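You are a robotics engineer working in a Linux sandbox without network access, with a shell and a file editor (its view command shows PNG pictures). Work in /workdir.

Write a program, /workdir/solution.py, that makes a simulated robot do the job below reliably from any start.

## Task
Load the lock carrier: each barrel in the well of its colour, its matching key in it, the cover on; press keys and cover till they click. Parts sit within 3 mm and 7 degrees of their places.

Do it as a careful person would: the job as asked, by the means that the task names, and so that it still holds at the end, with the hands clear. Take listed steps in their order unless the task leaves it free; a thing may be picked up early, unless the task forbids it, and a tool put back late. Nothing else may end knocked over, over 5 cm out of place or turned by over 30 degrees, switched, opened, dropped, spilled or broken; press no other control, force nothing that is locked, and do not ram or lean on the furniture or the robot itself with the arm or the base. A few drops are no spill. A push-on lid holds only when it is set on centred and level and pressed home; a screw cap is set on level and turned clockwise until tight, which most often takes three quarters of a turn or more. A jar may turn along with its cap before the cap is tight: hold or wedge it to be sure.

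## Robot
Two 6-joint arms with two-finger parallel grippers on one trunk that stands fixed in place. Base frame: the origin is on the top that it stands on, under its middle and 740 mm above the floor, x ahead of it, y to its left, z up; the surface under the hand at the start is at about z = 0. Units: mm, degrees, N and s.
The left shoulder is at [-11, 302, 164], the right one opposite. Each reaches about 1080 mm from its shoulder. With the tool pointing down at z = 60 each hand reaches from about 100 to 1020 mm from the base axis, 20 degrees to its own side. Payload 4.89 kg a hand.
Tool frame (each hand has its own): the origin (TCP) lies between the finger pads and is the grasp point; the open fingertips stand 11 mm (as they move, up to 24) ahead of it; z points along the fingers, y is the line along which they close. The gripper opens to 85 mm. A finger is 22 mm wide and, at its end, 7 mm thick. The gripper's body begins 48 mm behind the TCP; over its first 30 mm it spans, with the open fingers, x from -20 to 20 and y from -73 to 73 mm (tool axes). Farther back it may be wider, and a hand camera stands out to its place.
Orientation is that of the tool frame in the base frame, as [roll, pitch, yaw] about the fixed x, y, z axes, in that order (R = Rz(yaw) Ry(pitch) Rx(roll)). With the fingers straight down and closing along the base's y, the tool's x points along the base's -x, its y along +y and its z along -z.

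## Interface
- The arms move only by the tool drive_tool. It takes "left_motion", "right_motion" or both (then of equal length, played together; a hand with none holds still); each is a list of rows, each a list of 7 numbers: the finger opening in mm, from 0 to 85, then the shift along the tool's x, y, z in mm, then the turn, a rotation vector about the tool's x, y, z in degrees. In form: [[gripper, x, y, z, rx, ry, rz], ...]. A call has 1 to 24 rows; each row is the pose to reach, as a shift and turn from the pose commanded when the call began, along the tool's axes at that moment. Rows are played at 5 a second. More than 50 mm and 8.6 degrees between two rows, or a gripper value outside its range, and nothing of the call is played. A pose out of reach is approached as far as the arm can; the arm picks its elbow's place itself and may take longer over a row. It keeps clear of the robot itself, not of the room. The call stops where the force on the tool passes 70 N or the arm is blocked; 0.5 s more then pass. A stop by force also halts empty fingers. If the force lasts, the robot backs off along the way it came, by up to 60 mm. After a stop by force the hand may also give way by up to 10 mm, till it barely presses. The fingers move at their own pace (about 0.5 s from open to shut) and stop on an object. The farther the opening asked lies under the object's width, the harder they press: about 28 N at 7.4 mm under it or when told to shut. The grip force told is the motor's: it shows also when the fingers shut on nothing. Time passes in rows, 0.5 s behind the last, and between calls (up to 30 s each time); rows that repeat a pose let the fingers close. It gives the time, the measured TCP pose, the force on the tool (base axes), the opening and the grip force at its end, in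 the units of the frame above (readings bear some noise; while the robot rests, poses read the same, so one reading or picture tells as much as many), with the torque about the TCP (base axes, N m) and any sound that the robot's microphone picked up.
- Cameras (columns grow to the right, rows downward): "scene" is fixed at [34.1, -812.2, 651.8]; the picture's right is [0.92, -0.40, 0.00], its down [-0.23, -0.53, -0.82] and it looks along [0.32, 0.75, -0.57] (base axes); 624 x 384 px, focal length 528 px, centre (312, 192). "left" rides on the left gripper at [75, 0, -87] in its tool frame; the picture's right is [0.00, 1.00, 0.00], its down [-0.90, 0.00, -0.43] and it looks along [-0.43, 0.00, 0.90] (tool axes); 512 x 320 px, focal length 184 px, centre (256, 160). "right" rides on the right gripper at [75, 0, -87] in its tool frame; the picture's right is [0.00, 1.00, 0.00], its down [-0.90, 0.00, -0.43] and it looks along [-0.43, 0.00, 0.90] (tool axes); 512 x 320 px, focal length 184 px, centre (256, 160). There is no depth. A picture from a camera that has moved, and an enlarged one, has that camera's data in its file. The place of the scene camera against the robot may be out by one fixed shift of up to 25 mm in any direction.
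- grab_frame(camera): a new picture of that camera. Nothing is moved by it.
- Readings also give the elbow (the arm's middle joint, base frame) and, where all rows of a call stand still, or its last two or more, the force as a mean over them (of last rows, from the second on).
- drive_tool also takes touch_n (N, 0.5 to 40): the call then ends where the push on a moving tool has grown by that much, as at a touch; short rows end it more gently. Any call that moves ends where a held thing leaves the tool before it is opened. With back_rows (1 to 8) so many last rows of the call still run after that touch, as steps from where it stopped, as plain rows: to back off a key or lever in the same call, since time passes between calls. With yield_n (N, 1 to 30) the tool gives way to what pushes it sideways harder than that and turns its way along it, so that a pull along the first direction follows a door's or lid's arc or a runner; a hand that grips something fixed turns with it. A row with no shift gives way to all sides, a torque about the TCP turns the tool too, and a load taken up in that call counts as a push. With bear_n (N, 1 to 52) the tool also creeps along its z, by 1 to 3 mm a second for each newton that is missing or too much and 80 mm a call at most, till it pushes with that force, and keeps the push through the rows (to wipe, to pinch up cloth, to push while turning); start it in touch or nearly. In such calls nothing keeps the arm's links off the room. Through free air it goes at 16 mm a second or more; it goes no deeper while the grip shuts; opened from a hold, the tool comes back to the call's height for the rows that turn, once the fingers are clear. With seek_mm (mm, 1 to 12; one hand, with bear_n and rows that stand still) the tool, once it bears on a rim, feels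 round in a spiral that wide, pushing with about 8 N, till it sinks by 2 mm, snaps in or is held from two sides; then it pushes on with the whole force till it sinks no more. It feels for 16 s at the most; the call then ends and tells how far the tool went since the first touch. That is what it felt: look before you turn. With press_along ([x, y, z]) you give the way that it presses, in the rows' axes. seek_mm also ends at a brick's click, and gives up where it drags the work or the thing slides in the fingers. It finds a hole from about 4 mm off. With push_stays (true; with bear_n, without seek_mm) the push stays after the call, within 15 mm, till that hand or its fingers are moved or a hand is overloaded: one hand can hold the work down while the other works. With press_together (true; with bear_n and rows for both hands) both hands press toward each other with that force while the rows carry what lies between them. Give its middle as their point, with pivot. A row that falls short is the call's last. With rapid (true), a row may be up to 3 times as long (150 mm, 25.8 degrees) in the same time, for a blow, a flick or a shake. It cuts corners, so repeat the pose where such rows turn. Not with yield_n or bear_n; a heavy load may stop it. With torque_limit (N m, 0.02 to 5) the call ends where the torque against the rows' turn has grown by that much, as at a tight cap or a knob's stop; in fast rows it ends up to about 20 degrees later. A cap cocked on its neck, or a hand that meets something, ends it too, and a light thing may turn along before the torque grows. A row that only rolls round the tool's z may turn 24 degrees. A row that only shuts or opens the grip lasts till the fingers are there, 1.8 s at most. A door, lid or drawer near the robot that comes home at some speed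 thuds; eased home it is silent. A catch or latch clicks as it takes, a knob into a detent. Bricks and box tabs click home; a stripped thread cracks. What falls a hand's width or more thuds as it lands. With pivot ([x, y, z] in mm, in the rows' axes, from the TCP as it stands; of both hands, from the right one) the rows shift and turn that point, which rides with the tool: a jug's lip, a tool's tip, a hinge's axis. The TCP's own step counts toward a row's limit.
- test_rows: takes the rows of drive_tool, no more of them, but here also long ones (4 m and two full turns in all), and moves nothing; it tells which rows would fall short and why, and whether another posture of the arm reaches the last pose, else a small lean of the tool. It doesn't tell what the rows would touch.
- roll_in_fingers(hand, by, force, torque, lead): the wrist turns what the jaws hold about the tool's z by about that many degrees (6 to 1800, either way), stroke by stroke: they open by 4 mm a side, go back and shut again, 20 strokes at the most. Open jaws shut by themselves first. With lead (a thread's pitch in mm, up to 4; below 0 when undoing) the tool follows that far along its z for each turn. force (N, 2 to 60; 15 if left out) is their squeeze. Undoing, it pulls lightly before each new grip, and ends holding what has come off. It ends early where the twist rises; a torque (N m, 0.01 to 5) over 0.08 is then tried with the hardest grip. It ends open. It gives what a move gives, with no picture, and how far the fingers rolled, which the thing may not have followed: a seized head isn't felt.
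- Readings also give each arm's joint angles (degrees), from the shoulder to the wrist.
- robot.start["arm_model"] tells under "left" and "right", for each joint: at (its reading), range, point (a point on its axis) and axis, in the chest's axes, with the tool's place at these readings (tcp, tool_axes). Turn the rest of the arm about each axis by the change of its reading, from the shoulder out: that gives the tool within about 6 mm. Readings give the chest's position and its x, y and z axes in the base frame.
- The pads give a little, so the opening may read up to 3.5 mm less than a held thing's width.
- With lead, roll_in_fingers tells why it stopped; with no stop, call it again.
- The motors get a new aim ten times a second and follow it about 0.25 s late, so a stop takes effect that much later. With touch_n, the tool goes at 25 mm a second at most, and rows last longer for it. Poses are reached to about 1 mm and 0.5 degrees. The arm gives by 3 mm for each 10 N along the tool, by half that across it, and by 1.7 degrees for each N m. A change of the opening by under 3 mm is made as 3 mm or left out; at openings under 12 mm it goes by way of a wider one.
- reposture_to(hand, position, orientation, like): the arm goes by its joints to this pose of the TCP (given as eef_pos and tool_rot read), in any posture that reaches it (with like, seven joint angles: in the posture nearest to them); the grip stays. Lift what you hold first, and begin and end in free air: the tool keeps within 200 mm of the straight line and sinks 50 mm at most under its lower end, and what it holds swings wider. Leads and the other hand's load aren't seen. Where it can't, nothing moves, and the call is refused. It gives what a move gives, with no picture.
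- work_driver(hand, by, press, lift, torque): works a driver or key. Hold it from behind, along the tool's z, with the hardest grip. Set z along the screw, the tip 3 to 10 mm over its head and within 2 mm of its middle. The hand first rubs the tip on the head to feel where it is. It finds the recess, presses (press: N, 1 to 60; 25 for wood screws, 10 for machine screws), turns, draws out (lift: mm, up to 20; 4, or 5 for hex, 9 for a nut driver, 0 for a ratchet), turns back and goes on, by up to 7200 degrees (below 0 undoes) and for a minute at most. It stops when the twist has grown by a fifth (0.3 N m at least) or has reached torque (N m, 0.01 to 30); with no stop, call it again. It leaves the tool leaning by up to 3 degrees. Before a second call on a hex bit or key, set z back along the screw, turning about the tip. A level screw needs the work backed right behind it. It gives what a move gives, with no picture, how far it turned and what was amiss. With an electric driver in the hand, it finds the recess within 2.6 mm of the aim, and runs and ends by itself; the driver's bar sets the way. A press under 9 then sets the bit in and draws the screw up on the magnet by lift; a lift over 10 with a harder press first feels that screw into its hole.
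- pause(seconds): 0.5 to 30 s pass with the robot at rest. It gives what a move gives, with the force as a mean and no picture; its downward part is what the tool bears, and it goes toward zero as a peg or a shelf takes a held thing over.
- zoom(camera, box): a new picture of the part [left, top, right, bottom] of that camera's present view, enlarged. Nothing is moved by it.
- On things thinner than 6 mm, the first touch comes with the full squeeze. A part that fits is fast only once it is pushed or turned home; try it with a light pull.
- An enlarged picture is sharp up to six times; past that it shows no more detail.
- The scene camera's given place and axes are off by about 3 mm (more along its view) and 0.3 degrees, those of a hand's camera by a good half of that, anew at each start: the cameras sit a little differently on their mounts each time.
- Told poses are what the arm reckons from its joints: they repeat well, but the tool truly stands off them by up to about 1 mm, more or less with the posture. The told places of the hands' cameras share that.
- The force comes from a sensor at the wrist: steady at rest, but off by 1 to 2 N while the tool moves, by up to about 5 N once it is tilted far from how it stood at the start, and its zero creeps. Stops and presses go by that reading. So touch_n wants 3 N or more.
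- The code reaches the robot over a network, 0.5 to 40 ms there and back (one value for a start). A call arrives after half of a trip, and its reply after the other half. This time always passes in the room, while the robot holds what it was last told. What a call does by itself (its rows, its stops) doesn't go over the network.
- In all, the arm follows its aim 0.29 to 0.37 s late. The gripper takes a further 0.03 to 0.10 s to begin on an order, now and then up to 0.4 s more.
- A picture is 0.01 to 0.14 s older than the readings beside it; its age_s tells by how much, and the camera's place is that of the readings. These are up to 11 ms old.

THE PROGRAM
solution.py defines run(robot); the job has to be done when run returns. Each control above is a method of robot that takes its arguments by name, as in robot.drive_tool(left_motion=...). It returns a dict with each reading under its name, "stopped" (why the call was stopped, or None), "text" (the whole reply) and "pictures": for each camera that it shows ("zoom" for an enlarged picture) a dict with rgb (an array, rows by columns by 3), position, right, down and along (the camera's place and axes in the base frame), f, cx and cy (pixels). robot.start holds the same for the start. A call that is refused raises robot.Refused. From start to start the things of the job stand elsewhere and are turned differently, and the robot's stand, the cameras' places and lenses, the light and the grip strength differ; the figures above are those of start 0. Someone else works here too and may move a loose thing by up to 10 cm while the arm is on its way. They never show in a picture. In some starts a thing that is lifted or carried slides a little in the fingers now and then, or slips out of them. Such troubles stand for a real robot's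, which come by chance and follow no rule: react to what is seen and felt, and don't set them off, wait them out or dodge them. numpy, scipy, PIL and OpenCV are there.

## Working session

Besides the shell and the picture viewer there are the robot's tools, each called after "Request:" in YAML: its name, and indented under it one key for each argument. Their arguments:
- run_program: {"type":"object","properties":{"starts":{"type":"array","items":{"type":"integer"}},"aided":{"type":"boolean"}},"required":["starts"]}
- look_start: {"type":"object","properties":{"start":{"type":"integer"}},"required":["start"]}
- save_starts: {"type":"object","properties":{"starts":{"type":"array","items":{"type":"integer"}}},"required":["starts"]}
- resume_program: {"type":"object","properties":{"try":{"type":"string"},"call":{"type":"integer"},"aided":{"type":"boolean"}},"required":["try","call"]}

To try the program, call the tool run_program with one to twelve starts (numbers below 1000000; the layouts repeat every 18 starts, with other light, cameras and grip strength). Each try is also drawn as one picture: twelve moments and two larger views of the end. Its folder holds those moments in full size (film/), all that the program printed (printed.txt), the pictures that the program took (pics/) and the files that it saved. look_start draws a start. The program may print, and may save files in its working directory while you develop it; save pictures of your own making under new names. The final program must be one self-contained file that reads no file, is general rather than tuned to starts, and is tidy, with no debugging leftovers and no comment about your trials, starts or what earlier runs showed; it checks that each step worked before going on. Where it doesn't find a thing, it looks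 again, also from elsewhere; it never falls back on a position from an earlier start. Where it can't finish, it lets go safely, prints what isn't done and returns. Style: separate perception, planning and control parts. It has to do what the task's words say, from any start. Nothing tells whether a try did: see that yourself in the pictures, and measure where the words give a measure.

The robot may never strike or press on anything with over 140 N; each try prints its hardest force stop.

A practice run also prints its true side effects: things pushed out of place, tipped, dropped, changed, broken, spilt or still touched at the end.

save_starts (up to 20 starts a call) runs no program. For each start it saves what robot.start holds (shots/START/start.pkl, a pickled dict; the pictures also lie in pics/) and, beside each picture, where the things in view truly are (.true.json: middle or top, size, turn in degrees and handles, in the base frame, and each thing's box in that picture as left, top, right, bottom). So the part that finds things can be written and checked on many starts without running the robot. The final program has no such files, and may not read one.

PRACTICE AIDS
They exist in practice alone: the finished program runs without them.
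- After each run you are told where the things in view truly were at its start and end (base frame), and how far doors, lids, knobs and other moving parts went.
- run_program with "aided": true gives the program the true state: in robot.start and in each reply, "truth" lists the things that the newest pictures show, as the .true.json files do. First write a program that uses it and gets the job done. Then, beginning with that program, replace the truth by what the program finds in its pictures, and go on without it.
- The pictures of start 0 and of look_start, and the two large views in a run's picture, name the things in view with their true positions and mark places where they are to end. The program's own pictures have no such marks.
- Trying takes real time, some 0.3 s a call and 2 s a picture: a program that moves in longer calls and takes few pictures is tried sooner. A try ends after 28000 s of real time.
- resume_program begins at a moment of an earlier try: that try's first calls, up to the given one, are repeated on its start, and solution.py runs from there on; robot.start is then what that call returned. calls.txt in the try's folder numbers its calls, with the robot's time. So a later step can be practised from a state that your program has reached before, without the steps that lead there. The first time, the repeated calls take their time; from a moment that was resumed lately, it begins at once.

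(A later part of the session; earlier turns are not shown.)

```bash
cd /workdir; ls; ls src dev runs | head -100; wc -l src/*.py; cat src/a_geometry.py src/b_shapes.py
```

```text
dev
pics
runs
shots
solution.py
src
start0
survey.py
survey.txt
dev:
c1.py
cal4.pkl
m1.py
m2.py
m3.py
mont.py
off.py
p1.py
r1.py
r2.py
reachS.pkl
t1.py
t2.py
t3.py
t4.py
tools.py
x1.py
x2.py
x3.py
x4.py
x5.py
x6.py
x7.py
x8.py
xlib.py

runs:
002_start1
003_start0
004_start0
005_start0
006_start20
006_start22
006_start25
006_start28
007_start19
007_start32
007_start33
007_start35
008_start0
009_start2
010_start0
011_start36
011_start37
012_start36
013_start38
013_start41
013_start43
013_start47
013_start50
013_start52
013_start53

src:
a_geometry.py
b_shapes.py
c_vision.py
d_things.py
e_arm.py
f_plan.py
g_hand.py
  112 src/a_geometry.py
  229 src/b_shapes.py
  345 src/c_vision.py
  178 src/d_things.py
  161 src/e_arm.py
   18 src/f_plan.py
  107 src/g_hand.py
 1150 total
"""Load the lock carrier: barrels into their wells, keys into the barrels, the cover on top.

The file has five parts: geometry, the shapes of the things, perception, planning and control,
followed by the job that ties them together. Lengths are in mm, angles in degrees, forces in N.
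A pose is a 4 x 4 matrix in the base frame unless its name says otherwise.
"""
import functools
import itertools
from collections import namedtuple

import cv2
import numpy as np
from scipy import ndimage
from scipy.optimize import least_squares
from scipy.spatial import ConvexHull
from scipy.spatial.transform import Rotation

# ======================================================================================
# Geometry
# ======================================================================================

X, Y, Z = np.eye(3)


def frame(position=(0, 0, 0), rotation=np.eye(3)):
    pose = np.eye(4)
    pose[:3, :3], pose[:3, 3] = rotation, position
    return pose


def shift(x, y, z):
    return frame((x, y, z))


def spin(axis, degrees):
    return frame(rotation=Rotation.from_rotvec(np.radians(degrees) * np.asarray(axis)).as_matrix())


def nudge(step):
    """The pose of a shift followed by a rotation vector (six numbers)."""
    return frame(step[:3], Rotation.from_rotvec(np.radians(step[3:6])).as_matrix())


def inverse(pose):
    return frame(-pose[:3, :3].T @ pose[:3, 3], pose[:3, :3].T)


def offset(start, end):
    """The six numbers for which start @ nudge(numbers) is end."""
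    relative = inverse(start) @ end
    return np.r_[relative[:3, 3], np.degrees(Rotation.from_matrix(relative[:3, :3]).as_rotvec())]


def apart(first, second):
    """The distance and the angle between two poses."""
    step = offset(first, second)
    return np.linalg.norm(step[:3]), np.linalg.norm(step[3:])


def carry(pose, points):
    """Points taken from a frame into its parent; a stack of poses gives a stack of points."""
    if pose.ndim == 2:
        return np.asarray(points) @ pose[:3, :3].T + pose[:3, 3]
    return np.asarray(points) @ pose[:, :3, :3].transpose(0, 2, 1) + pose[:, None, :3, 3]


def raised(pose, height):
    return shift(0, 0, height) @ pose


def unit(vectors):
    return vectors / np.maximum(np.linalg.norm(vectors, axis=-1, keepdims=True), 1e-9)


def dot(first, second):
    return (first * second).sum(-1)


def ramp(values, low, high):
    return np.clip((values - low) / (high - low), 0, 1)


def heading(vector):
    return np.degrees(np.arctan2(vector[1], vector[0]))


def lean(poses):
    """The angle between the z axis of a pose and the upward vertical."""
    return np.degrees(np.arccos(np.clip(poses[..., 2, 2], -1, 1)))


def on_floor(pose):
    """The level pose at z = 0 with the same place and heading."""
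    return shift(*pose[:2, 3], 0) @ spin(Z, heading(pose[:3, 0]))


def between(start, end, stride, turn):
    """Poses on the straight way from start (left out) to end, no more than a stride and a turn apart."""
    step, (distance, angle) = offset(start, end), apart(start, end)
    count = int(max(distance / stride, angle / turn)) + 1
    return [start @ nudge(step * k / count) for k in range(1, count + 1)]


def spread_out(places, headings):
    """A level pose for every place and heading."""
    poses = np.tile(np.array([spin(Z, angle) for angle in headings]), (len(places), 1, 1))
    poses[:, :3, 3] = np.repeat(places, len(headings), axis=0)
    return poses


def grid(*axes):
    return np.array(list(itertools.product(*axes)), float)


# ======================================================================================
# Shapes
# ======================================================================================

COLOURS = ("red", "blue", "green", "yellow", "purple", "white")

BARREL_HEIGHT, SLEEVE_FOOT, KEYWAY_Y = 41.0, 25.0, 8.0
KEY_HEAD, KEY_BLADE = 24.0, 20.0
PLATE_TOP, CARRIER_TOP = 16.0, 34.0
WELL_X = np.arange(-90.0, 91.0, 36.0)
COVER_TOP, HANDLE_TOP = 75.0, 93.0
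BOARD_TOP, KEY_SHOULDER = 9.0, 30.0


class Solid:
    """A convex body."""

    def __init__(self, corners, paint=None):
        self.corners, self.paint = np.asarray(corners, float), paint
        self.hull = ConvexHull(self.corners)
        self.planes = np.unique(self.hull.equations.round(5), axis=0)
        self.low, self.high = self.corners.min(0), self.corners.max(0)

    def moved(self, pose):
        return Solid(carry(pose, self.corners), self.paint)

    def distance(self, points):
        """A lower bound of the distance to the body; negative inside."""
        return (points @ self.planes[:, :3].T + self.planes[:, 3]).max(-1)

    def hides(self, points, eye, margin=0.0):
        """Which points lie behind the body, grown by the margin, as seen from the eye."""
        at_eye = self.planes[:, :3] @ eye + self.planes[:, 3] - margin
        slope = (points - eye) @ self.planes[:, :3].T
        with np.errstate(divide="ignore", invalid="ignore"):
            crossing = -at_eye / slope
        enters = np.where(slope < 0, crossing, 0).max(-1)
        leaves = np.where(slope >= 0, crossing, 1).min(-1)
        return np.maximum(enters, 0) < np.minimum(leaves, 1)

    def surface(self, spacing):
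        """Evenly spread points of the surface, their normals and the area that each stands for."""
        triangles = self.corners[self.hull.simplices]
        sides = triangles[:, 1:] - triangles[:, :1]
        areas = np.linalg.norm(np.cross(sides[:, 0], sides[:, 1]), axis=1) / 2
        count = int(areas.sum() / spacing ** 2) + 1
        index = np.arange(count) + 0.5
        chosen = np.searchsorted(np.cumsum(areas), index * areas.sum() / count)
        weights = np.outer(index, (0.7548777, 0.5698403)) % 1
        weights = np.where(weights.sum(1, keepdims=True) > 1, 1 - weights, weights)
        points = triangles[chosen, 0] + np.einsum("ij,ijk->ik", weights, sides[chosen])
        return points, self.hull.equations[chosen, :3], np.full(count, areas.sum() / count)

    def edges(self):
        """Each edge as its two ends and the normals of the faces that meet in it."""
        normals = self.hull.equations[:, :3]
        for face, (corners, neighbours) in enumerate(zip(self.hull.simplices, self.hull.neighbors)):
            for k, other in enumerate(neighbours):
                if other > face and normals[face] @ normals[other] < 0.9999:
                    yield (*self.corners[np.delete(corners, k)], normals[face], normals[other])


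def box(xs, ys, zs, paint=None):
    return Solid(grid(xs, ys, zs), paint)


def rounded_box(xs, ys, zs, radius, paint):
    ball = unit(grid(*[(-1, -0.4, 0, 0.4, 1)] * 3))
    ball = ball[np.abs(ball).sum(1) > 0.5]
    middles = grid(*[(low + radius, high - radius) for low, high in (xs, ys, zs)])
    return Solid(np.unique((middles[:, None] + radius * ball).reshape(-1, 3).round(4), axis=0), paint)


def ring(radius, y, sides=32):
    angles = np.arange(sides) * 2 * np.pi / sides
    return np.c_[radius * np.cos(angles), y + radius * np.sin(angles)]


def rectangle(x, y, width, length):
    return np.array([x, y]) + np.array([(-1, -1), (1, -1), (1, 1), (-1, 1)]) * (width / 2, length / 2)


def at_height(outline, z):
    return np.c_[outline, np.full(len(outline), z)]


def prism(outline, low, high, paint=None):
    return Solid(np.r_[at_height(outline, low), at_height(outline, high)], paint)


def skin(solids, spacing):
    """Points all over some solids."""
    return np.concatenate([np.r_[solid.corners, solid.surface(spacing)[0]] for solid in solids])


class Shape:
    """A thing made of convex solids, with flat marks (outline, height, paint) on its upper faces.

    It is kept as painted points of its surface, which serve to find it in a picture, as points
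    along its edges, which serve to measure it, and as plain blocks, which the hands keep clear of.
    """

    def __init__(self, solids, marks=(), spacing=2.0, edge_spacing=1.0, outlined=None):
        self.solids = solids
        self.corners = np.concatenate([solid.corners for solid in solids])
        self.middle = (self.corners.min(0) + self.corners.max(0)) / 2
        self.radius = np.linalg.norm(self.corners - self.middle, axis=1).max()
        self.spacing = spacing
        self.opaque = [solid for solid in solids if solid.paint != "glass"]
        self.blocks = [solid if len(solid.planes) <= 6 else box(*zip(solid.low, solid.high)) for solid in solids]
        self.skin = skin(self.blocks, 3 * spacing)
        self._sample_surface(marks, spacing)
        self._sample_edges(solids if outlined is None else outlined, marks, edge_spacing)

    def _buried(self, points, paint=None):
        return np.any([solid.distance(points) < -0.01 for solid in self.solids if paint in (None, solid.paint)], axis=0)

    def _sample_surface(self, marks, spacing):
        samples = [solid.surface(spacing * (1 if solid in self.opaque else 4)) for solid in self.solids]
        points, normals, areas = (np.concatenate(part) for part in zip(*samples))
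        paints = np.repeat([solid.paint for solid in self.solids], [len(s[0]) for s in samples]).astype(object)
        for outline, z, paint in marks:
            paints[prism(outline, z - 0.1, z + 0.1).distance(points) < 0] = paint
        bare = ~self._buried(points + 0.3 * normals)
        order = np.random.default_rng(0).permutation(np.flatnonzero(bare))
        self.points, self.normals, self.areas, self.paints = (a[order] for a in (points, normals, areas, paints))

    def _sample_edges(self, solids, marks, spacing):
        edges = [(*edge, edge[2] @ edge[3] < 0.6, solid.paint) for solid in solids for edge in solid.edges()]
        for outline, z, _ in marks:
            corners = at_height(outline, z)
            edges += [(a, b, Z, Z, True, None) for a, b in zip(corners, np.roll(corners, 1, axis=0))]
        rows = [np.zeros((0, 13))]
        for a, b, first, second, sharp, paint in edges:
            count = max(1, round(np.linalg.norm(b - a) / spacing))
            points = a + np.outer((np.arange(count) + 0.5) / count, b - a)
            lost = self._buried(points + 0.15 * unit(first + second))
            if paint and sharp:
                lost |= self._buried(points + 0.15 * (first - second), paint)
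                lost |= self._buried(points + 0.15 * (second - first), paint)
            rows.append(np.c_[points, np.tile(np.r_[unit(b - a), first, second, sharp], (count, 1))][~lost])
        rows = np.concatenate(rows)
        self.edge_points, self.edge_tangents = rows[:, :3], rows[:, 3:6]
        self.edge_normals, self.edge_sharp = rows[:, 6:12].reshape(-1, 2, 3), rows[:, 12] > 0

    def visible_edges(self, eye):
        """The edge points that show from an eye in the shape's frame: creases and the outline."""
        facing = np.einsum("ijk,ik->ij", self.edge_normals, eye - self.edge_points) > 0
        shown = np.flatnonzero(np.where(self.edge_sharp, facing.any(1), facing[:, 0] != facing[:, 1]))
        for solid in self.opaque:
            shown = shown[~solid.hides(self.edge_points[shown], eye, -0.05)]
        return shown

    def resting(self, rotation):
        """The shape turned like this, with its middle over the origin and its foot at z = 0."""
        middle = carry(rotation, self.middle)
        return shift(-middle[0], -middle[1], -carry(rotation, self.corners)[:, 2].min()) @ rotation


def barrel_shape():
    """Origin in the middle of the foot, the round end with the keyway toward +y."""
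    def profile(less):
        return ring(8.5 - less, KEYWAY_Y), np.r_[ring(5 - less / 2, -11.5 + less / 2, 16), rectangle(0, 0, 10 - less, 8)]
    solids = [prism(outline, 0, SLEEVE_FOOT, "brass") for outline in profile(0)]
    solids += [prism(outline, SLEEVE_FOOT, BARREL_HEIGHT, "own") for outline in profile(0.2)]
    marks = [(ring(6.6, KEYWAY_Y), BARREL_HEIGHT, "brass"), (rectangle(0, KEYWAY_Y, 5.65, 11.1), BARREL_HEIGHT, "hole")]
    return Shape(solids, marks, spacing=1.8)


def key_shape():
    """Origin at the shoulder, the blade toward -z, the flat sides facing along x."""
    blade = np.r_[grid((-1.25, 1.25), (-4, 4), (0, 3 - KEY_BLADE)), grid((-1.25, 1.25), (-1.8, 1.8), [-KEY_BLADE])]
    return Shape([rounded_box((-3.5, 3.5), (-11, 11), (0, KEY_HEAD), 2.0, "own"), Solid(blade, "steel")], spacing=1.4)


def carrier_shape():
    """Origin in the middle of the foot, the wells in a row along x, their wide ends toward +y."""
    plate = box((-124.6, 124.6), (-44.8, 44.8), (0, PLATE_TOP), "dark")
    block = box((-113, 113), (-24, 24), (PLATE_TOP, CARRIER_TOP), "dark")
    marks = [(rectangle(x, y, 26.1, 5.6), CARRIER_TOP, "label") for x in WELL_X for y in (-21, 21)]
    marks += [(rectangle(x, -36, 26.1, 14.5), PLATE_TOP, "label") for x in WELL_X]
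    return Shape([plate, block], marks, spacing=3.0, edge_spacing=2.5, outlined=[])


def cover_shape():
    """Origin in the middle of the open rim. Only the handle is opaque."""
    handle = rounded_box((-35, 35), (-7, 7), (COVER_TOP, HANDLE_TOP), 3.0, "own")
    shell = box((-117, 117), (-28, 28), (0, COVER_TOP), "glass")
    return Shape([handle, shell], spacing=2.5, edge_spacing=1.5, outlined=[handle])


def board_shape():
    """The barrels' board, with its dark mat. Origin in the middle of the foot."""
    mat = (rectangle(0, 0, 180, 240), BOARD_TOP, "dark")
    return Shape([box((-95, 95), (-125, 125), (0, BOARD_TOP), "wood")], [mat], spacing=6.0, edge_spacing=4.0, outlined=[])


def leaflet_shape():
    """The leaflet on its stand. Origin in the middle of its front foot, leaning back toward +x."""
    sheet = Solid(np.r_[grid((0, 35), (-210, 210), [0]), grid((153, 188), (-210, 210), [265])], "white")
    return Shape([sheet], spacing=10.0, edge_spacing=6.0)


BARREL, KEY, CARRIER, COVER = barrel_shape(), key_shape(), carrier_shape(), cover_shape()
BOARD, LEAFLET = board_shape(), leaflet_shape()
KEY_SOCKET = Shape([box((-34, 34), (-40, 40), (-KEY_SHOULDER, 0), "wood")], spacing=8.0, outlined=[])


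def fingertip(opening):
    """How far the fingertips stand ahead of the TCP."""
    return np.sqrt(57.0 ** 2 - (opening / 2 - 5.5) ** 2) - 32.4


def finger_solids(opening):
    """The fingers and their links in the tool frame."""
    tip, half = fingertip(opening), opening / 2
    pad = grid((-11, 11), (half, half + 7.5), (tip - 38, tip))
    back = grid((-7.5, 7.5), (half + 7, half + 13), (tip - 38, tip - 5))
    link = np.r_[grid((-14, 14), (half + 1, half + 20), [tip - 37]), grid((-17, 17), [half + 32], [tip - 47]),
                 grid((-20, 20), (8, 69), [-80])]
    return [Solid(corners * (1, side, 1)) for corners in (pad, back, link) for side in (1, -1)]


PALM = box((-20, 20), (-42, 42), (-98, -47))
HAND_BODY = [PALM, prism(ring(38, 0, 12), -215, -96), box((-56, -28), (-18, 18), (-124, -80)),
             box((-14, 14), (-14, 14), (-14, 14)).moved(shift(81, 0, -99) @ spin(Y, -25.5)),
             Solid(np.r_[grid([36], (-7, 7), (-127, -112)), grid([72], (-7, 7), (-112, -97))])]
```

```bash
cd /workdir; cat src/c_vision.py src/d_things.py
```

```text
# ======================================================================================
# Perception: pictures
# ======================================================================================

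PICTURE_SIZE = np.array([512, 320])
TABLE_TINT = np.exp([0.15, 0.0, -0.30])

# Hue (middle, half width) and saturation (rising from, to, falling from, to) in log-chroma.
PAINTS = {"red": (3, 22, 1.1, 1.7, 8, 9), "maroon": (11, 22, 0.6, 0.95, 1.65, 2.0),
          "purple": (64, 24, 0.5, 0.9, 8, 9), "blue": (119, 22, 0.45, 0.8, 8, 9),
          "green": (211, 35, 0.5, 0.9, 8, 9), "yellow": (277, 20, 1.15, 1.75, 8, 9),
          "brass": (283, 26, 0.45, 0.85, 1.4, 2.2), "table": (297, 30, 0.16, 0.24, 0.43, 0.52)}


def linear_light(rgb):
    return (np.asarray(rgb, np.float32) / 255) ** 2.2


def log_chroma(light):
    logs = np.log(cv2.GaussianBlur(light, (0, 0), 0.8) + 0.002)
    return logs[..., 0] - logs[..., 1], logs[..., 2] - logs[..., 1], logs.max(-1)


def camera_pose(picture):
    axes = np.array([picture["right"], picture["down"], picture["along"]], float).T
    return frame(picture["position"], Rotation.from_matrix(axes).as_matrix())


class Eye:
    """A hand's camera: its told mount, the error of that mount and its colour cast."""

    def __init__(self, picture, tool):
        self.mount = inverse(tool) @ camera_pose(picture)
        self.focal = picture["f"]
        self.error = np.zeros(6)
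        self.calibrated = False
        self.cast = np.ones(3, np.float32)

    def balance(self, picture):
        """Take the colour cast from a wide picture in which the table is the largest beige thing."""
        red, blue, level = log_chroma(linear_light(picture["rgb"]))
        beige = (level > -2.2) & (level < -0.03) & (abs(red - 0.18) < 0.3) & (abs(blue + 0.42) < 0.3)
        if beige.mean() < 0.05:
            return
        counts, reds, blues = np.histogram2d(red[beige], blue[beige], 30)
        row, column = np.unravel_index(ndimage.gaussian_filter(counts, 1).argmax(), counts.shape)
        beige &= (abs(red - reds[row]) < 0.06) & (abs(blue - blues[column]) < 0.06)
        self.cast = (np.exp([np.median(red[beige]), 0, np.median(blue[beige])]) / TABLE_TINT).astype(np.float32)


class View:
    """One picture of a hand's camera."""

    def __init__(self, eye, picture, opening):
        self.eye = eye
        self.told = camera_pose(picture)
        self.tool = self.told @ inverse(eye.mount)
        self.focal, self.centre = picture["f"], np.array([picture["cx"], picture["cy"]])
        self.light = linear_light(picture["rgb"]) / eye.cast
        self.size = np.array(self.light.shape[1::-1])
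        self.hand = finger_solids(opening) + [PALM]
        red, blue, self.level = log_chroma(self.light)
        self.greenness = cv2.GaussianBlur(-red - 0.52 * blue, (0, 0), 1.0)
        self.glaring = np.asarray(picture["rgb"]).min(-1) > 244
        self.hue, self.saturation = np.degrees(np.arctan2(blue, red)), np.hypot(red, blue)
        self.free = self._beside_hand()
        self._maps = {}
        table = self.free & (self._tinted("table") > 0.5) & (self.level > -2.5)
        self.level -= np.median(self.level[table]) if table.mean() > 0.03 else np.percentile(self.level, 99) - 0.3

    @property
    def pose(self):
        return self.told @ nudge(self.eye.error)

    @property
    def position(self):
        return self.pose[:3, 3]

    def project(self, points, pose=None):
        local = carry(inverse(self.pose if pose is None else pose), points)
        return self.centre + self.focal * local[..., :2] / np.maximum(local[..., 2:], 1.0)

    def meet(self, pixels, height):
        """Where the rays of these pixels meet a level plane."""
        pose, slopes = self.pose, (np.asarray(pixels, float) - self.centre) / self.focal
        rays = slopes @ pose[:3, :2].T + pose[:3, 2]
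        return pose[:3, 3] + rays * ((height - pose[2, 3]) / np.minimum(rays[..., 2], -0.02))[..., None]

    def scale(self, point):
        """Pixels per mm at a point."""
        return self.focal / max(carry(inverse(self.pose), point)[2], 20.0)

    def _beside_hand(self):
        covered = np.zeros(self.light.shape[:2], np.uint8)
        for solid in self.hand:
            pixels = self.project(carry(self.tool, solid.corners))
            cv2.fillConvexPoly(covered, cv2.convexHull(np.clip(pixels, -9999, 9999).astype(np.int32)), 1)
        return cv2.dilate(covered, np.ones((3, 3), np.uint8), iterations=1 if self.eye.calibrated else 4) == 0

    def _tinted(self, paint):
        hue, width, *steps = PAINTS[paint]
        away = np.abs((self.hue - hue + 180) % 360 - 180)
        return (ramp(away, width * 1.3, width * 0.7) * ramp(self.saturation, *steps[:2])
                * ramp(self.saturation, steps[3], steps[2]))

    def _likeness(self, paint):
        grey = ramp(self.saturation, 0.26, 0.15)
        if paint == "white":
            return np.maximum(grey * ramp(self.level, -1.1, -0.5), self.glaring)
        if paint == "glass":
            return ramp(self.greenness, 0.05, 0.11) * ramp(self.greenness, 0.5, 0.35)
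        if paint == "wood":
            return 1 - self.paint("dark")
        if paint == "steel":
            return grey * ramp(self.level, -1.9, -1.3)
        if paint == "dark":
            return ramp(self.saturation, 0.7, 0.4) * ramp(self.level, -0.9, -1.4)
        if paint == "hole":
            return np.maximum(ramp(self.level, -0.6, -1.3), 0.6 * self.paint("brass"))
        if paint == "label":
            return np.max([self.paint(colour) for colour in COLOURS], axis=0)
        if paint == "brass":
            return np.maximum(self._tinted(paint), 0.45 * ramp(self.level, -1.4, -2.0) * ramp(self.saturation, 1.0, 0.7))
        lit = ramp(self.level, -1.2, -0.8) if paint == "table" else ramp(self.level, -4.2, -3.4)
        return self._tinted(paint) * lit

    def paint(self, paint, blur=0):
        """How much each pixel looks like a paint, from 0 to 1."""
        if (paint, blur) not in self._maps:
            self._maps[paint, blur] = (cv2.GaussianBlur(self.paint(paint), (0, 0), blur) if blur
                                       else self._likeness(paint).astype(np.float32))
        return self._maps[paint, blur]

    def lookup(self, points):
        """The rows and columns of points, and which of them are in the picture and beside the hand."""
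        pixels = np.floor(self.project(points))
        inside = ((pixels >= 0) & (pixels < self.size)).all(-1)
        columns, rows = np.moveaxis(np.clip(pixels, 0, self.size - 1).astype(int), -1, 0)
        return rows, columns, inside & self.free[rows, columns]

    def hidden(self, points, others, grown=0.6):
        """Which points lie behind the hand or behind the other things (shape and pose)."""
        behind = np.zeros(len(points), bool)
        bodies = [(self.hand, self.tool, 0.3)]
        bodies += [(shape.opaque, pose, grown) for shape, pose in others]
        for solids, pose, margin in bodies:
            local, eye = carry(inverse(pose), points), carry(inverse(pose), self.position)
            for solid in solids:
                behind |= solid.hides(local, eye, margin)
        return behind

    def blobs(self, paint, height, least, most):
        """The middles (pixels) of the patches of a paint whose area, at that height, is in range."""
        mask = ((self.paint(paint) > 0.5) & self.free).astype(np.uint8)
        _, _, stats, middles = cv2.connectedComponentsWithStats(mask)
        found = []
        for pixels, middle in zip(stats[1:, cv2.CC_STAT_AREA], middles[1:] + 0.5):
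            place = self.meet(middle, height)
            if pixels >= 5 and on_table(place) and least < pixels / self.scale(place) ** 2 < most:
                found.append((pixels, middle))
        return [middle for _, middle in sorted(found, key=lambda item: -item[0])[:25]]


def on_table(point):
    """Whether a point is in the stretch of table that the hands work on."""
    return 0 < point[0] < 640 and abs(point[1]) < 560


# ======================================================================================
# Perception: matching shapes by their paints
# ======================================================================================

PAINT_WEIGHTS = {"own": 1.0, "brass": 0.6, "hole": 1.5, "steel": 0.2, "dark": 0.3, "label": 1.5,
                 "glass": 0.08, "wood": 0.3, "white": 1.0}


def paint_areas(view, shape, colour, poses, count=None):
    """For each paint and pose: the area that should show in the view, and the part that does."""
    points, normals = carry(poses, shape.points[:count]), shape.normals[:count] @ poses[:, :3, :3].transpose(0, 2, 1)
    rows, columns, seen = view.lookup(points)
    shown = shape.areas[:count] * seen * np.maximum(dot(normals, unit(view.position - points)), 0)
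    shown *= len(shape.points) / points.shape[1]
    blur = round(0.25 * shape.spacing * view.scale(points[0, 0]))
    areas = {}
    for paint in set(shape.paints[:count]):
        part = shape.paints[:count] == paint
        likeness = view.paint(colour if paint == "own" else paint, blur)[rows[:, part], columns[:, part]]
        areas[paint] = shown[:, part].sum(1), (shown[:, part] * likeness).sum(1)
    return areas


def paint_score(view, shape, colour, poses, count=None):
    """For each pose: the area that bears the right paint less the area that doesn't."""
    return np.concatenate([sum(PAINT_WEIGHTS[paint] * (right - 0.42 * shown) for paint, (shown, right)
                               in paint_areas(view, shape, colour, poses[k:k + 300], count).items())
                           for k in range(0, len(poses), 300)])


def paint_share(view, shape, paint, pose):
    """The area of a paint that should show, and the share of it that does."""
    shown, right = paint_areas(view, shape, "white", pose[None])[paint]
    return shown[0], right[0] / max(shown[0], 1e-6)


def own_areas(view, shape, colour, pose):
    """The area of a thing's own colour: as it should show, as it does, and as there is round about."""
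    shown, right = paint_areas(view, shape, colour, pose[None])["own"]
    corners = carry(pose, np.concatenate([solid.corners for solid in shape.solids if solid.paint == "own"]))
    scale = view.scale(corners.mean(0))
    outline = cv2.convexHull(np.clip(view.project(corners), -9999, 9999).astype(np.int32))
    around = cv2.fillConvexPoly(np.zeros(view.free.shape, np.uint8), outline, 1)
    cv2.polylines(around, [outline], True, 1, int(10 * scale) + 1)
    return shown[0], right[0], view.paint(colour)[(around > 0) & view.free].sum() / scale ** 2


def improve(view, shape, colour, pose, spread, pivot=None, rounds=7, count=700):
    """The best pose near the given one. The spread is along and about the axes of a pivot frame."""
    random = np.random.default_rng(1)
    pivot = frame(carry(pose, shape.middle)) if pivot is None else pivot
    mean, spread = np.zeros(6), np.asarray(spread, float)
    for _ in range(rounds):
        steps = mean + spread * random.standard_normal((90, 6))
        steps[0] = mean
        moves = np.tile(np.eye(4), (len(steps), 1, 1))
        moves[:, :3, :3], moves[:, :3, 3] = Rotation.from_rotvec(np.radians(steps[:, 3:])).as_matrix(), steps[:, :3]
        best = steps[np.argsort(-paint_score(view, shape, colour, pivot @ moves @ inverse(pivot) @ pose, count))[:12]]
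        mean, spread = best[:6].mean(0), 0.3 * spread + 0.8 * best.std(0)
    return pivot @ nudge(mean) @ inverse(pivot) @ pose


def guesses_at(view, pixel, anchor, rests, step):
    """Every resting pose and heading that puts the anchor point of a shape on the ray of a pixel."""
    turns = spread_out(np.zeros((1, 3)), np.arange(0, 360, step))
    poses = (turns[None] @ np.array(rests)[:, None]).reshape(-1, 4, 4)
    anchors = carry(poses, [anchor])[:, 0]
    poses[:, :3, 3] += view.meet(np.tile(pixel, (len(poses), 1)), anchors[:, 2]) - anchors
    return poses


def best_guesses(view, shape, colour, guesses, keep, spread=(3, 3, 0, 0, 0, 9), count=450):
    """The most promising of many poses, each improved on the table's plane, the best first."""
    chosen = []
    for index in np.argsort(-paint_score(view, shape, colour, guesses, count))[:40 * keep]:
        gaps = [apart(guesses[index], other) for other in chosen]
        if len(chosen) < keep and all(distance > 8 or angle > 35 for distance, angle in gaps):
            chosen.append(guesses[index])
    improved = np.array([improve(view, shape, colour, pose, spread, rounds=6, count=count) for pose in chosen])
    return improved[np.argsort(-paint_score(view, shape, colour, improved))]


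# ======================================================================================
# Perception: measuring shapes by their edges
# ======================================================================================

class Trace:
    """Where the edges of a shape lie in a view, searched within a reach (mm) of a guess."""

    def __init__(self, view, shape, pose, reach, others=()):
        self.view = view
        shown = shape.visible_edges(carry(inverse(pose), view.position))
        world = carry(pose, shape.edge_points[shown])
        pixels = view.project(world)
        along = view.project(world + 0.1 * shape.edge_tangents[shown] @ pose[:3, :3].T) - pixels
        self.scale = view.scale(carry(pose, shape.middle))
        keep = ((pixels > 4) & (pixels < view.size - 4)).all(1) & ~view.hidden(world, others)
        keep &= np.linalg.norm(along, axis=1) > 0.02 * self.scale
        self.points, pixels, along = shape.edge_points[shown][keep], pixels[keep], unit(along[keep])
        self.normals = along[:, ::-1] * (1, -1)
        self.reach = max(reach * self.scale, 1.6)
        offsets, self.weights = self._search(pixels, along) if keep.any() else (np.zeros(0), np.zeros(0))
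        self.pixels = pixels + offsets[:, None] * self.normals

    def _search(self, pixels, along):
        steps = np.arange(-np.ceil(self.reach) - 4, np.ceil(self.reach) + 4.1, 0.5)
        lines = pixels[:, None] + steps[:, None] * self.normals[:, None] - 0.5
        profile = np.mean([cv2.remap(self.view.light, (lines + side * along[:, None]).astype(np.float32), None,
                                     cv2.INTER_CUBIC, borderMode=cv2.BORDER_REPLICATE) for side in (-1, 0, 1)], axis=0)
        slope = np.linalg.norm(ndimage.gaussian_filter1d(profile, 1.8, axis=1, order=1), axis=2)
        brightness = np.linalg.norm(ndimage.gaussian_filter1d(profile, 4, axis=1), axis=2)
        contrast = slope / (brightness + 0.03)
        peak = (slope > np.roll(slope, 1, 1)) & (slope >= np.roll(slope, -1, 1)) & (np.abs(steps) <= self.reach)
        merit = peak * np.sqrt(contrast) * np.exp(-0.7 * (steps / self.reach) ** 2)
        rows, best = np.arange(len(pixels)), merit.argmax(1).clip(1, len(steps) - 2)
        before, at, after = (slope[rows, best + k] for k in (-1, 0, 1))
        fine = np.clip(0.25 * (before - after) / np.minimum(before - 2 * at + after, -1e-9), -0.5, 0.5)
        return steps[best] + fine, peak[rows, best] * ramp(contrast[rows, best], 0.008, 0.04)

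    def misses(self, pose, camera=None):
        return ((self.view.project(carry(pose, self.points), camera) - self.pixels) * self.normals).sum(1)

    def residuals(self, pose):
        """Robust misses, weighted so that a view counts as some dozens of independent readings."""
        width = max(self.reach / 4, 0.5)
        misses = self.misses(pose) / width
        worth = self.weights * 200 / max(self.weights.sum(), 100)
        return np.sign(misses) * width * np.sqrt(np.log1p(misses ** 2) * worth)

    def support(self, pose):
        """The share of the edge points that have an edge of the picture on them."""
        close = np.abs(self.misses(pose)) < max(0.8, 0.2 * self.scale)
        return float(np.sum(close & (self.weights > 0.2)) / max(len(close), 20))


def measure(view, shape, pose, spread, pivot=None, expected=None, reaches=(1.3, 0.8, 0.5), others=()):
    """The pose that fits the edges best, and their support.

    The spread tells how far the pose is likely to be from the expected one, along and about
    the axes of a pivot frame.
    """
    expected = pose if expected is None else expected
    pivot = frame(carry(expected, shape.middle)) if pivot is None else pivot
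    rest = inverse(pivot) @ expected
    step = offset(pivot, pose @ inverse(rest))
    for reach in reaches:
        trace = Trace(view, shape, pivot @ nudge(step) @ rest, reach, others)

        def residuals(trial):
            return np.r_[trace.residuals(pivot @ nudge(trial - 100) @ rest), (trial - 100) / spread]

        step = least_squares(residuals, step + 100, method="lm", diff_step=1e-6, xtol=1e-5, max_nfev=90).x - 100
    pose = pivot @ nudge(step) @ rest
    return pose, trace.support(pose)


def calibrate(views, carrier, others):
    """The error of a camera's mount and the carrier's pose that make views of it agree, and their mismatch (mm)."""
    poses = [measure(view, CARRIER, improve(view, CARRIER, None, carrier, (2, 2, 0, 0, 0, 0.7), count=2500),
                     (9, 9, 9, 2, 2, 3), reaches=(2.5, 1.3, 0.7), others=others)[0] for view in views]
    traces = [Trace(view, CARRIER, pose, 0.7, others) for view, pose in zip(views, poses)]
    weights = [0.3 * trace.weights * (np.abs(trace.misses(pose)) < 1) for trace, pose in zip(traces, poses)]
    carrier = on_floor(carrier)

    def misses(trial):
        return [trace.misses(carrier @ nudge(trial[6:]), trace.view.told @ nudge(trial[:6])) for trace in traces]

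    def residuals(trial):
        likely = (2, 2, 2, 0.25, 0.25, 0.25, 9, 9, 0.7, 0.1, 0.1, 5)
        return np.concatenate([miss * weight for miss, weight in zip(misses(trial), weights)] + [trial / likely])

    solution = least_squares(residuals, np.zeros(12), method="lm").x
    mismatch = max(np.median(np.abs(miss)) / trace.scale if len(miss) > 40 else np.inf
                   for miss, trace in zip(misses(solution), traces))
    return solution[:6], carrier @ nudge(solution[6:]), mismatch


# ======================================================================================
# Perception: the things and where they are
# ======================================================================================

# How a kind of thing can rest, a point in its coloured part, the area (mm2) that this part can
# show, and how many mm of picture it takes to find the thing and to measure it.
Kind = namedtuple("Kind", "name shape rests anchor patch search_span span")
Fit = namedtuple("Fit", "merit pose")

BARREL_ROLL = 90 + np.degrees(np.arcsin(3.5 / 19.5))
BARRELS = Kind("barrel", BARREL, [BARREL.resting(turn) for turn in (
    np.eye(4), spin(X, 90) @ spin(Z, BARREL_ROLL), spin(X, 90) @ spin(Z, -BARREL_ROLL), spin(X, -90), spin(X, 90),
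    spin(X, 180))], (0, 0, 35), (25, 1800), 110, 90)
KEYS = Kind("key", KEY, [KEY.resting(spin(Y, 90))], (0, 0, 14), (25, 1800), 110, 80)
COVERS = Kind("cover", COVER, [COVER.resting(turn) for turn in (np.eye(4), spin(X, 90))], (0, 0, 84), (250, 3500), 330, 130)

KEY_IN_BOARD = shift(0, 0, KEY_SHOULDER)
GOOD_FIT = 0.36


class Thing:
    """A part that goes into the carrier. Its pose is None while its place is not known."""

    def __init__(self, kind, colour):
        self.kind, self.shape, self.colour = kind, kind.shape, colour
        self.name = "cover" if kind is COVERS else f"{colour} {kind.name}"
        self.pose, self.seated = None, False


class Scene:
    """What is known of the table."""

    def __init__(self):
        self.carrier = self.wells = self.board = self.leaflet = None
        self.sockets = {}
        self.things = [Thing(kind, colour) for kind in (BARRELS, KEYS) for colour in COLOURS] + [Thing(COVERS, "maroon")]

    def seats(self, thing):
        """The poses in which a thing is home."""
        if thing.kind is COVERS:
            seat = raised(self.carrier, PLATE_TOP)
        else:
            above_barrel = (KEYWAY_Y, PLATE_TOP + BARREL_HEIGHT) if thing.kind is KEYS else (0, PLATE_TOP)
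            seat = self.carrier @ shift(self.wells[thing.colour], *above_barrel)
        return np.array([seat] if thing.kind is BARRELS else [seat, seat @ spin(Z, 180)])

    def move_carrier(self, pose):
        for thing in self.things:
            if thing.seated:
                thing.pose = pose @ inverse(self.carrier) @ thing.pose
        self.carrier = pose

    def place(self, thing, pose):
        thing.pose = pose
        if thing.kind is KEYS and lean(pose) < 10 and abs(pose[2, 3] - KEY_SHOULDER) < 6:
            self.sockets[thing.colour] = raised(on_floor(pose), KEY_SHOULDER)

    def supports(self):
        """The shapes and poses of what things can rest on, apart from the table."""
        supports = [(CARRIER, self.carrier), (BOARD, self.board)] + [(KEY_SOCKET, pose) for pose in self.sockets.values()]
        return [(shape, pose) for shape, pose in supports if pose is not None]

    def others(self, thing=None):
        """The shapes and poses of the other things."""
        others = [(other.shape, other.pose) for other in self.things if other is not thing] + [(LEAFLET, self.leaflet)]
        return [(shape, pose) for shape, pose in others if pose is not None]

    def solids(self, thing=None):
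        """Everything that is in the way, apart from one thing."""
        return [block.moved(pose) for shape, pose in self.supports() + self.others(thing) for block in shape.blocks]

    def ground(self, points, margin=0.0):
        """The height of the surface under points, with the supports grown by a margin."""
        heights = np.zeros(points.shape[:-1])
        for shape, pose in self.supports():
            local = carry(inverse(pose), points)[..., :2]
            for block in shape.blocks:
                over = ((local > block.low[:2] - margin) & (local < block.high[:2] + margin)).all(-1)
                heights[over] = np.maximum(heights[over], round(block.high[2] + pose[2, 3]))
        return heights

    def bears(self, shape, poses):
        """Which poses have their foot on the surface that is there."""
        middles, feet = carry(poses, [shape.middle])[:, 0], carry(poses, shape.corners)[..., 2].min(1)
        slack = 0.3 * shape.radius
        unsure = (self.board is None) & (np.abs(feet - BOARD_TOP) < 1)
        return unsure | np.any([np.abs(self.ground(middles, margin) - feet) < 2.5 for margin in (-slack, slack)], axis=0)

    def explains(self, view, pixel):
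        """Whether a pixel shows something that is known."""
        known = self.others() + [(shape, pose) for shape, pose in self.supports() if shape is CARRIER]
        return view.hidden(view.meet([pixel], 0.0), known, 3.0)[0]


def merit_of(view, thing, pose, support):
    """How well a pose agrees with a view, from 0 to 1: by the thing's colour and by its edges."""
    shown, right, around = own_areas(view, thing.shape, thing.colour, pose)
    return right / max(shown + around - right, 60.0) * (0.2 + 0.8 * support)


def refit(view, thing, guess, scene, spread=(3, 3, 3, 2, 2, 8)):
    """The fit of a thing near a guess."""
    pose, support = measure(view, thing.shape, guess, spread, others=scene.others(thing))
    return Fit(merit_of(view, thing, pose, support), pose)


def recognise(view, thing, pixels, scene):
    """The best fit of a thing whose coloured part is at one of the pixels."""
    shape, kind = thing.shape, thing.kind
    heights = {0.0, BOARD_TOP} | {round(block.high[2] + pose[2, 3]) for support, pose in scene.supports()
                                  for block in support.blocks}
    rests = [raised(rest, height) for rest in kind.rests for height in heights]
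    guesses = [guesses_at(view, pixel, kind.anchor, rests, 20) for pixel in pixels]
    guesses = [poses[scene.bears(shape, poses)] for poses in guesses]
    guesses += [guesses_at(view, pixel, kind.anchor, [KEY_IN_BOARD], 20) for pixel in pixels if kind is KEYS]
    guesses = np.concatenate(guesses + [np.zeros((0, 4, 4)) if thing.pose is None else [thing.pose]])
    if not len(guesses):
        return Fit(0.0, None)
    spread = (5, 5, 0, 0, 0, 6) if kind is COVERS else (3, 3, 0, 0, 0, 9)
    poses = best_guesses(view, shape, thing.colour, guesses, 7, spread)[:1 if kind is COVERS else 4]
    level = (4, 4, 0.5 if view.eye.calibrated else 2.0, 0.5, 0.5, 8)
    fits = [refit(view, thing, improve(view, shape, thing.colour, pose, (1, 1, 0, 0, 0, 3), count=None), scene, level)
            for pose in poses]
    scores = paint_score(view, shape, thing.colour, np.array([fit.pose for fit in fits]))
    return fits[np.argmax([fit.merit * max(score, 1.0) for fit, score in zip(fits, scores)])]


def search_carrier(view):
    """The carrier's pose in a view that shows most of it, or None."""
    guesses = [guesses_at(view, pixel, (x, y, z), [np.eye(4)], 6)
               for colour in COLOURS[:5] for pixel in view.blobs(colour, CARRIER_TOP, 60, 700)[:4]
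               for x in WELL_X for y, z in ((21, CARRIER_TOP), (-36, PLATE_TOP))]
    if not guesses:
        return None
    guesses = np.concatenate(guesses)
    best = guesses[np.argsort(-paint_score(view, CARRIER, None, guesses, 700))[:4]]
    trials = np.array([improve(view, CARRIER, None, pose @ turn, (4, 4, 0, 0, 0, 3), count=2000)
                       for pose in best for turn in (np.eye(4), spin(Z, 180))])
    return follow_carrier(view, trials[paint_score(view, CARRIER, None, trials).argmax()], ())


def follow_carrier(view, guess, others):
    """The carrier's exact pose if it is within a few mm of the guess, or None."""
    spread = (5, 5, 0.5, 0.1, 0.1, 3) if view.eye.calibrated else (5, 5, 3, 0.4, 0.4, 3)
    pose, support = measure(view, CARRIER, guess, spread, expected=on_floor(guess), reaches=(2.5, 1.2, 0.6), others=others)
    return on_floor(pose) if support > 0.55 else None


def read_wells(view, carrier):
    """The x of each colour's well in the carrier's frame, from the marks beside the wells, or None."""
    likeness = []
    for x in WELL_X:
        rows, columns, seen = view.lookup(carry(carrier, grid(x + np.arange(-9, 10, 3), (-21, 21), [CARRIER_TOP])))
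        likeness.append([view.paint(colour)[rows, columns][seen].sum() / max(seen.sum(), 4) for colour in COLOURS])
    wells = np.argmax(likeness, axis=0)
    if len(set(wells)) < len(COLOURS) or np.max(likeness, axis=0).min() < 0.3:
        return None
    return dict(zip(COLOURS, WELL_X[wells]))


def search_board(view, carrier):
    """The pose of the barrels' board in a wide view, or None."""
    places = grid(np.arange(160, 500, 25), np.arange(-400, 401, 25), [0])
    guesses = spread_out(places[np.linalg.norm(places - carrier[:3, 3], axis=1) > 130], range(0, 180, 15))
    pose = best_guesses(view, BOARD, None, guesses, 2, (10, 10, 0, 0, 0, 6))[0]
    pose = measure(view, BOARD, pose, (9, 9, 1, 0.2, 0.2, 4), reaches=(6, 3))[0]
    area, share = paint_share(view, BOARD, "dark", pose)
    return on_floor(pose) if area > 20000 and share > 0.6 else None


def search_leaflet(view):
    """The leaflet's pose in a wide view, or None."""
    guesses = spread_out(grid(np.arange(380, 620, 20), np.arange(-360, 300, 40), [0]), range(-40, 41, 10))
    pose = best_guesses(view, LEAFLET, None, guesses, 2, (10, 20, 0, 0, 0, 5), count=900)[0]
    area, share = paint_share(view, LEAFLET, "white", pose)
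    return on_floor(pose) if area > 12000 and share > 0.5 else None
```

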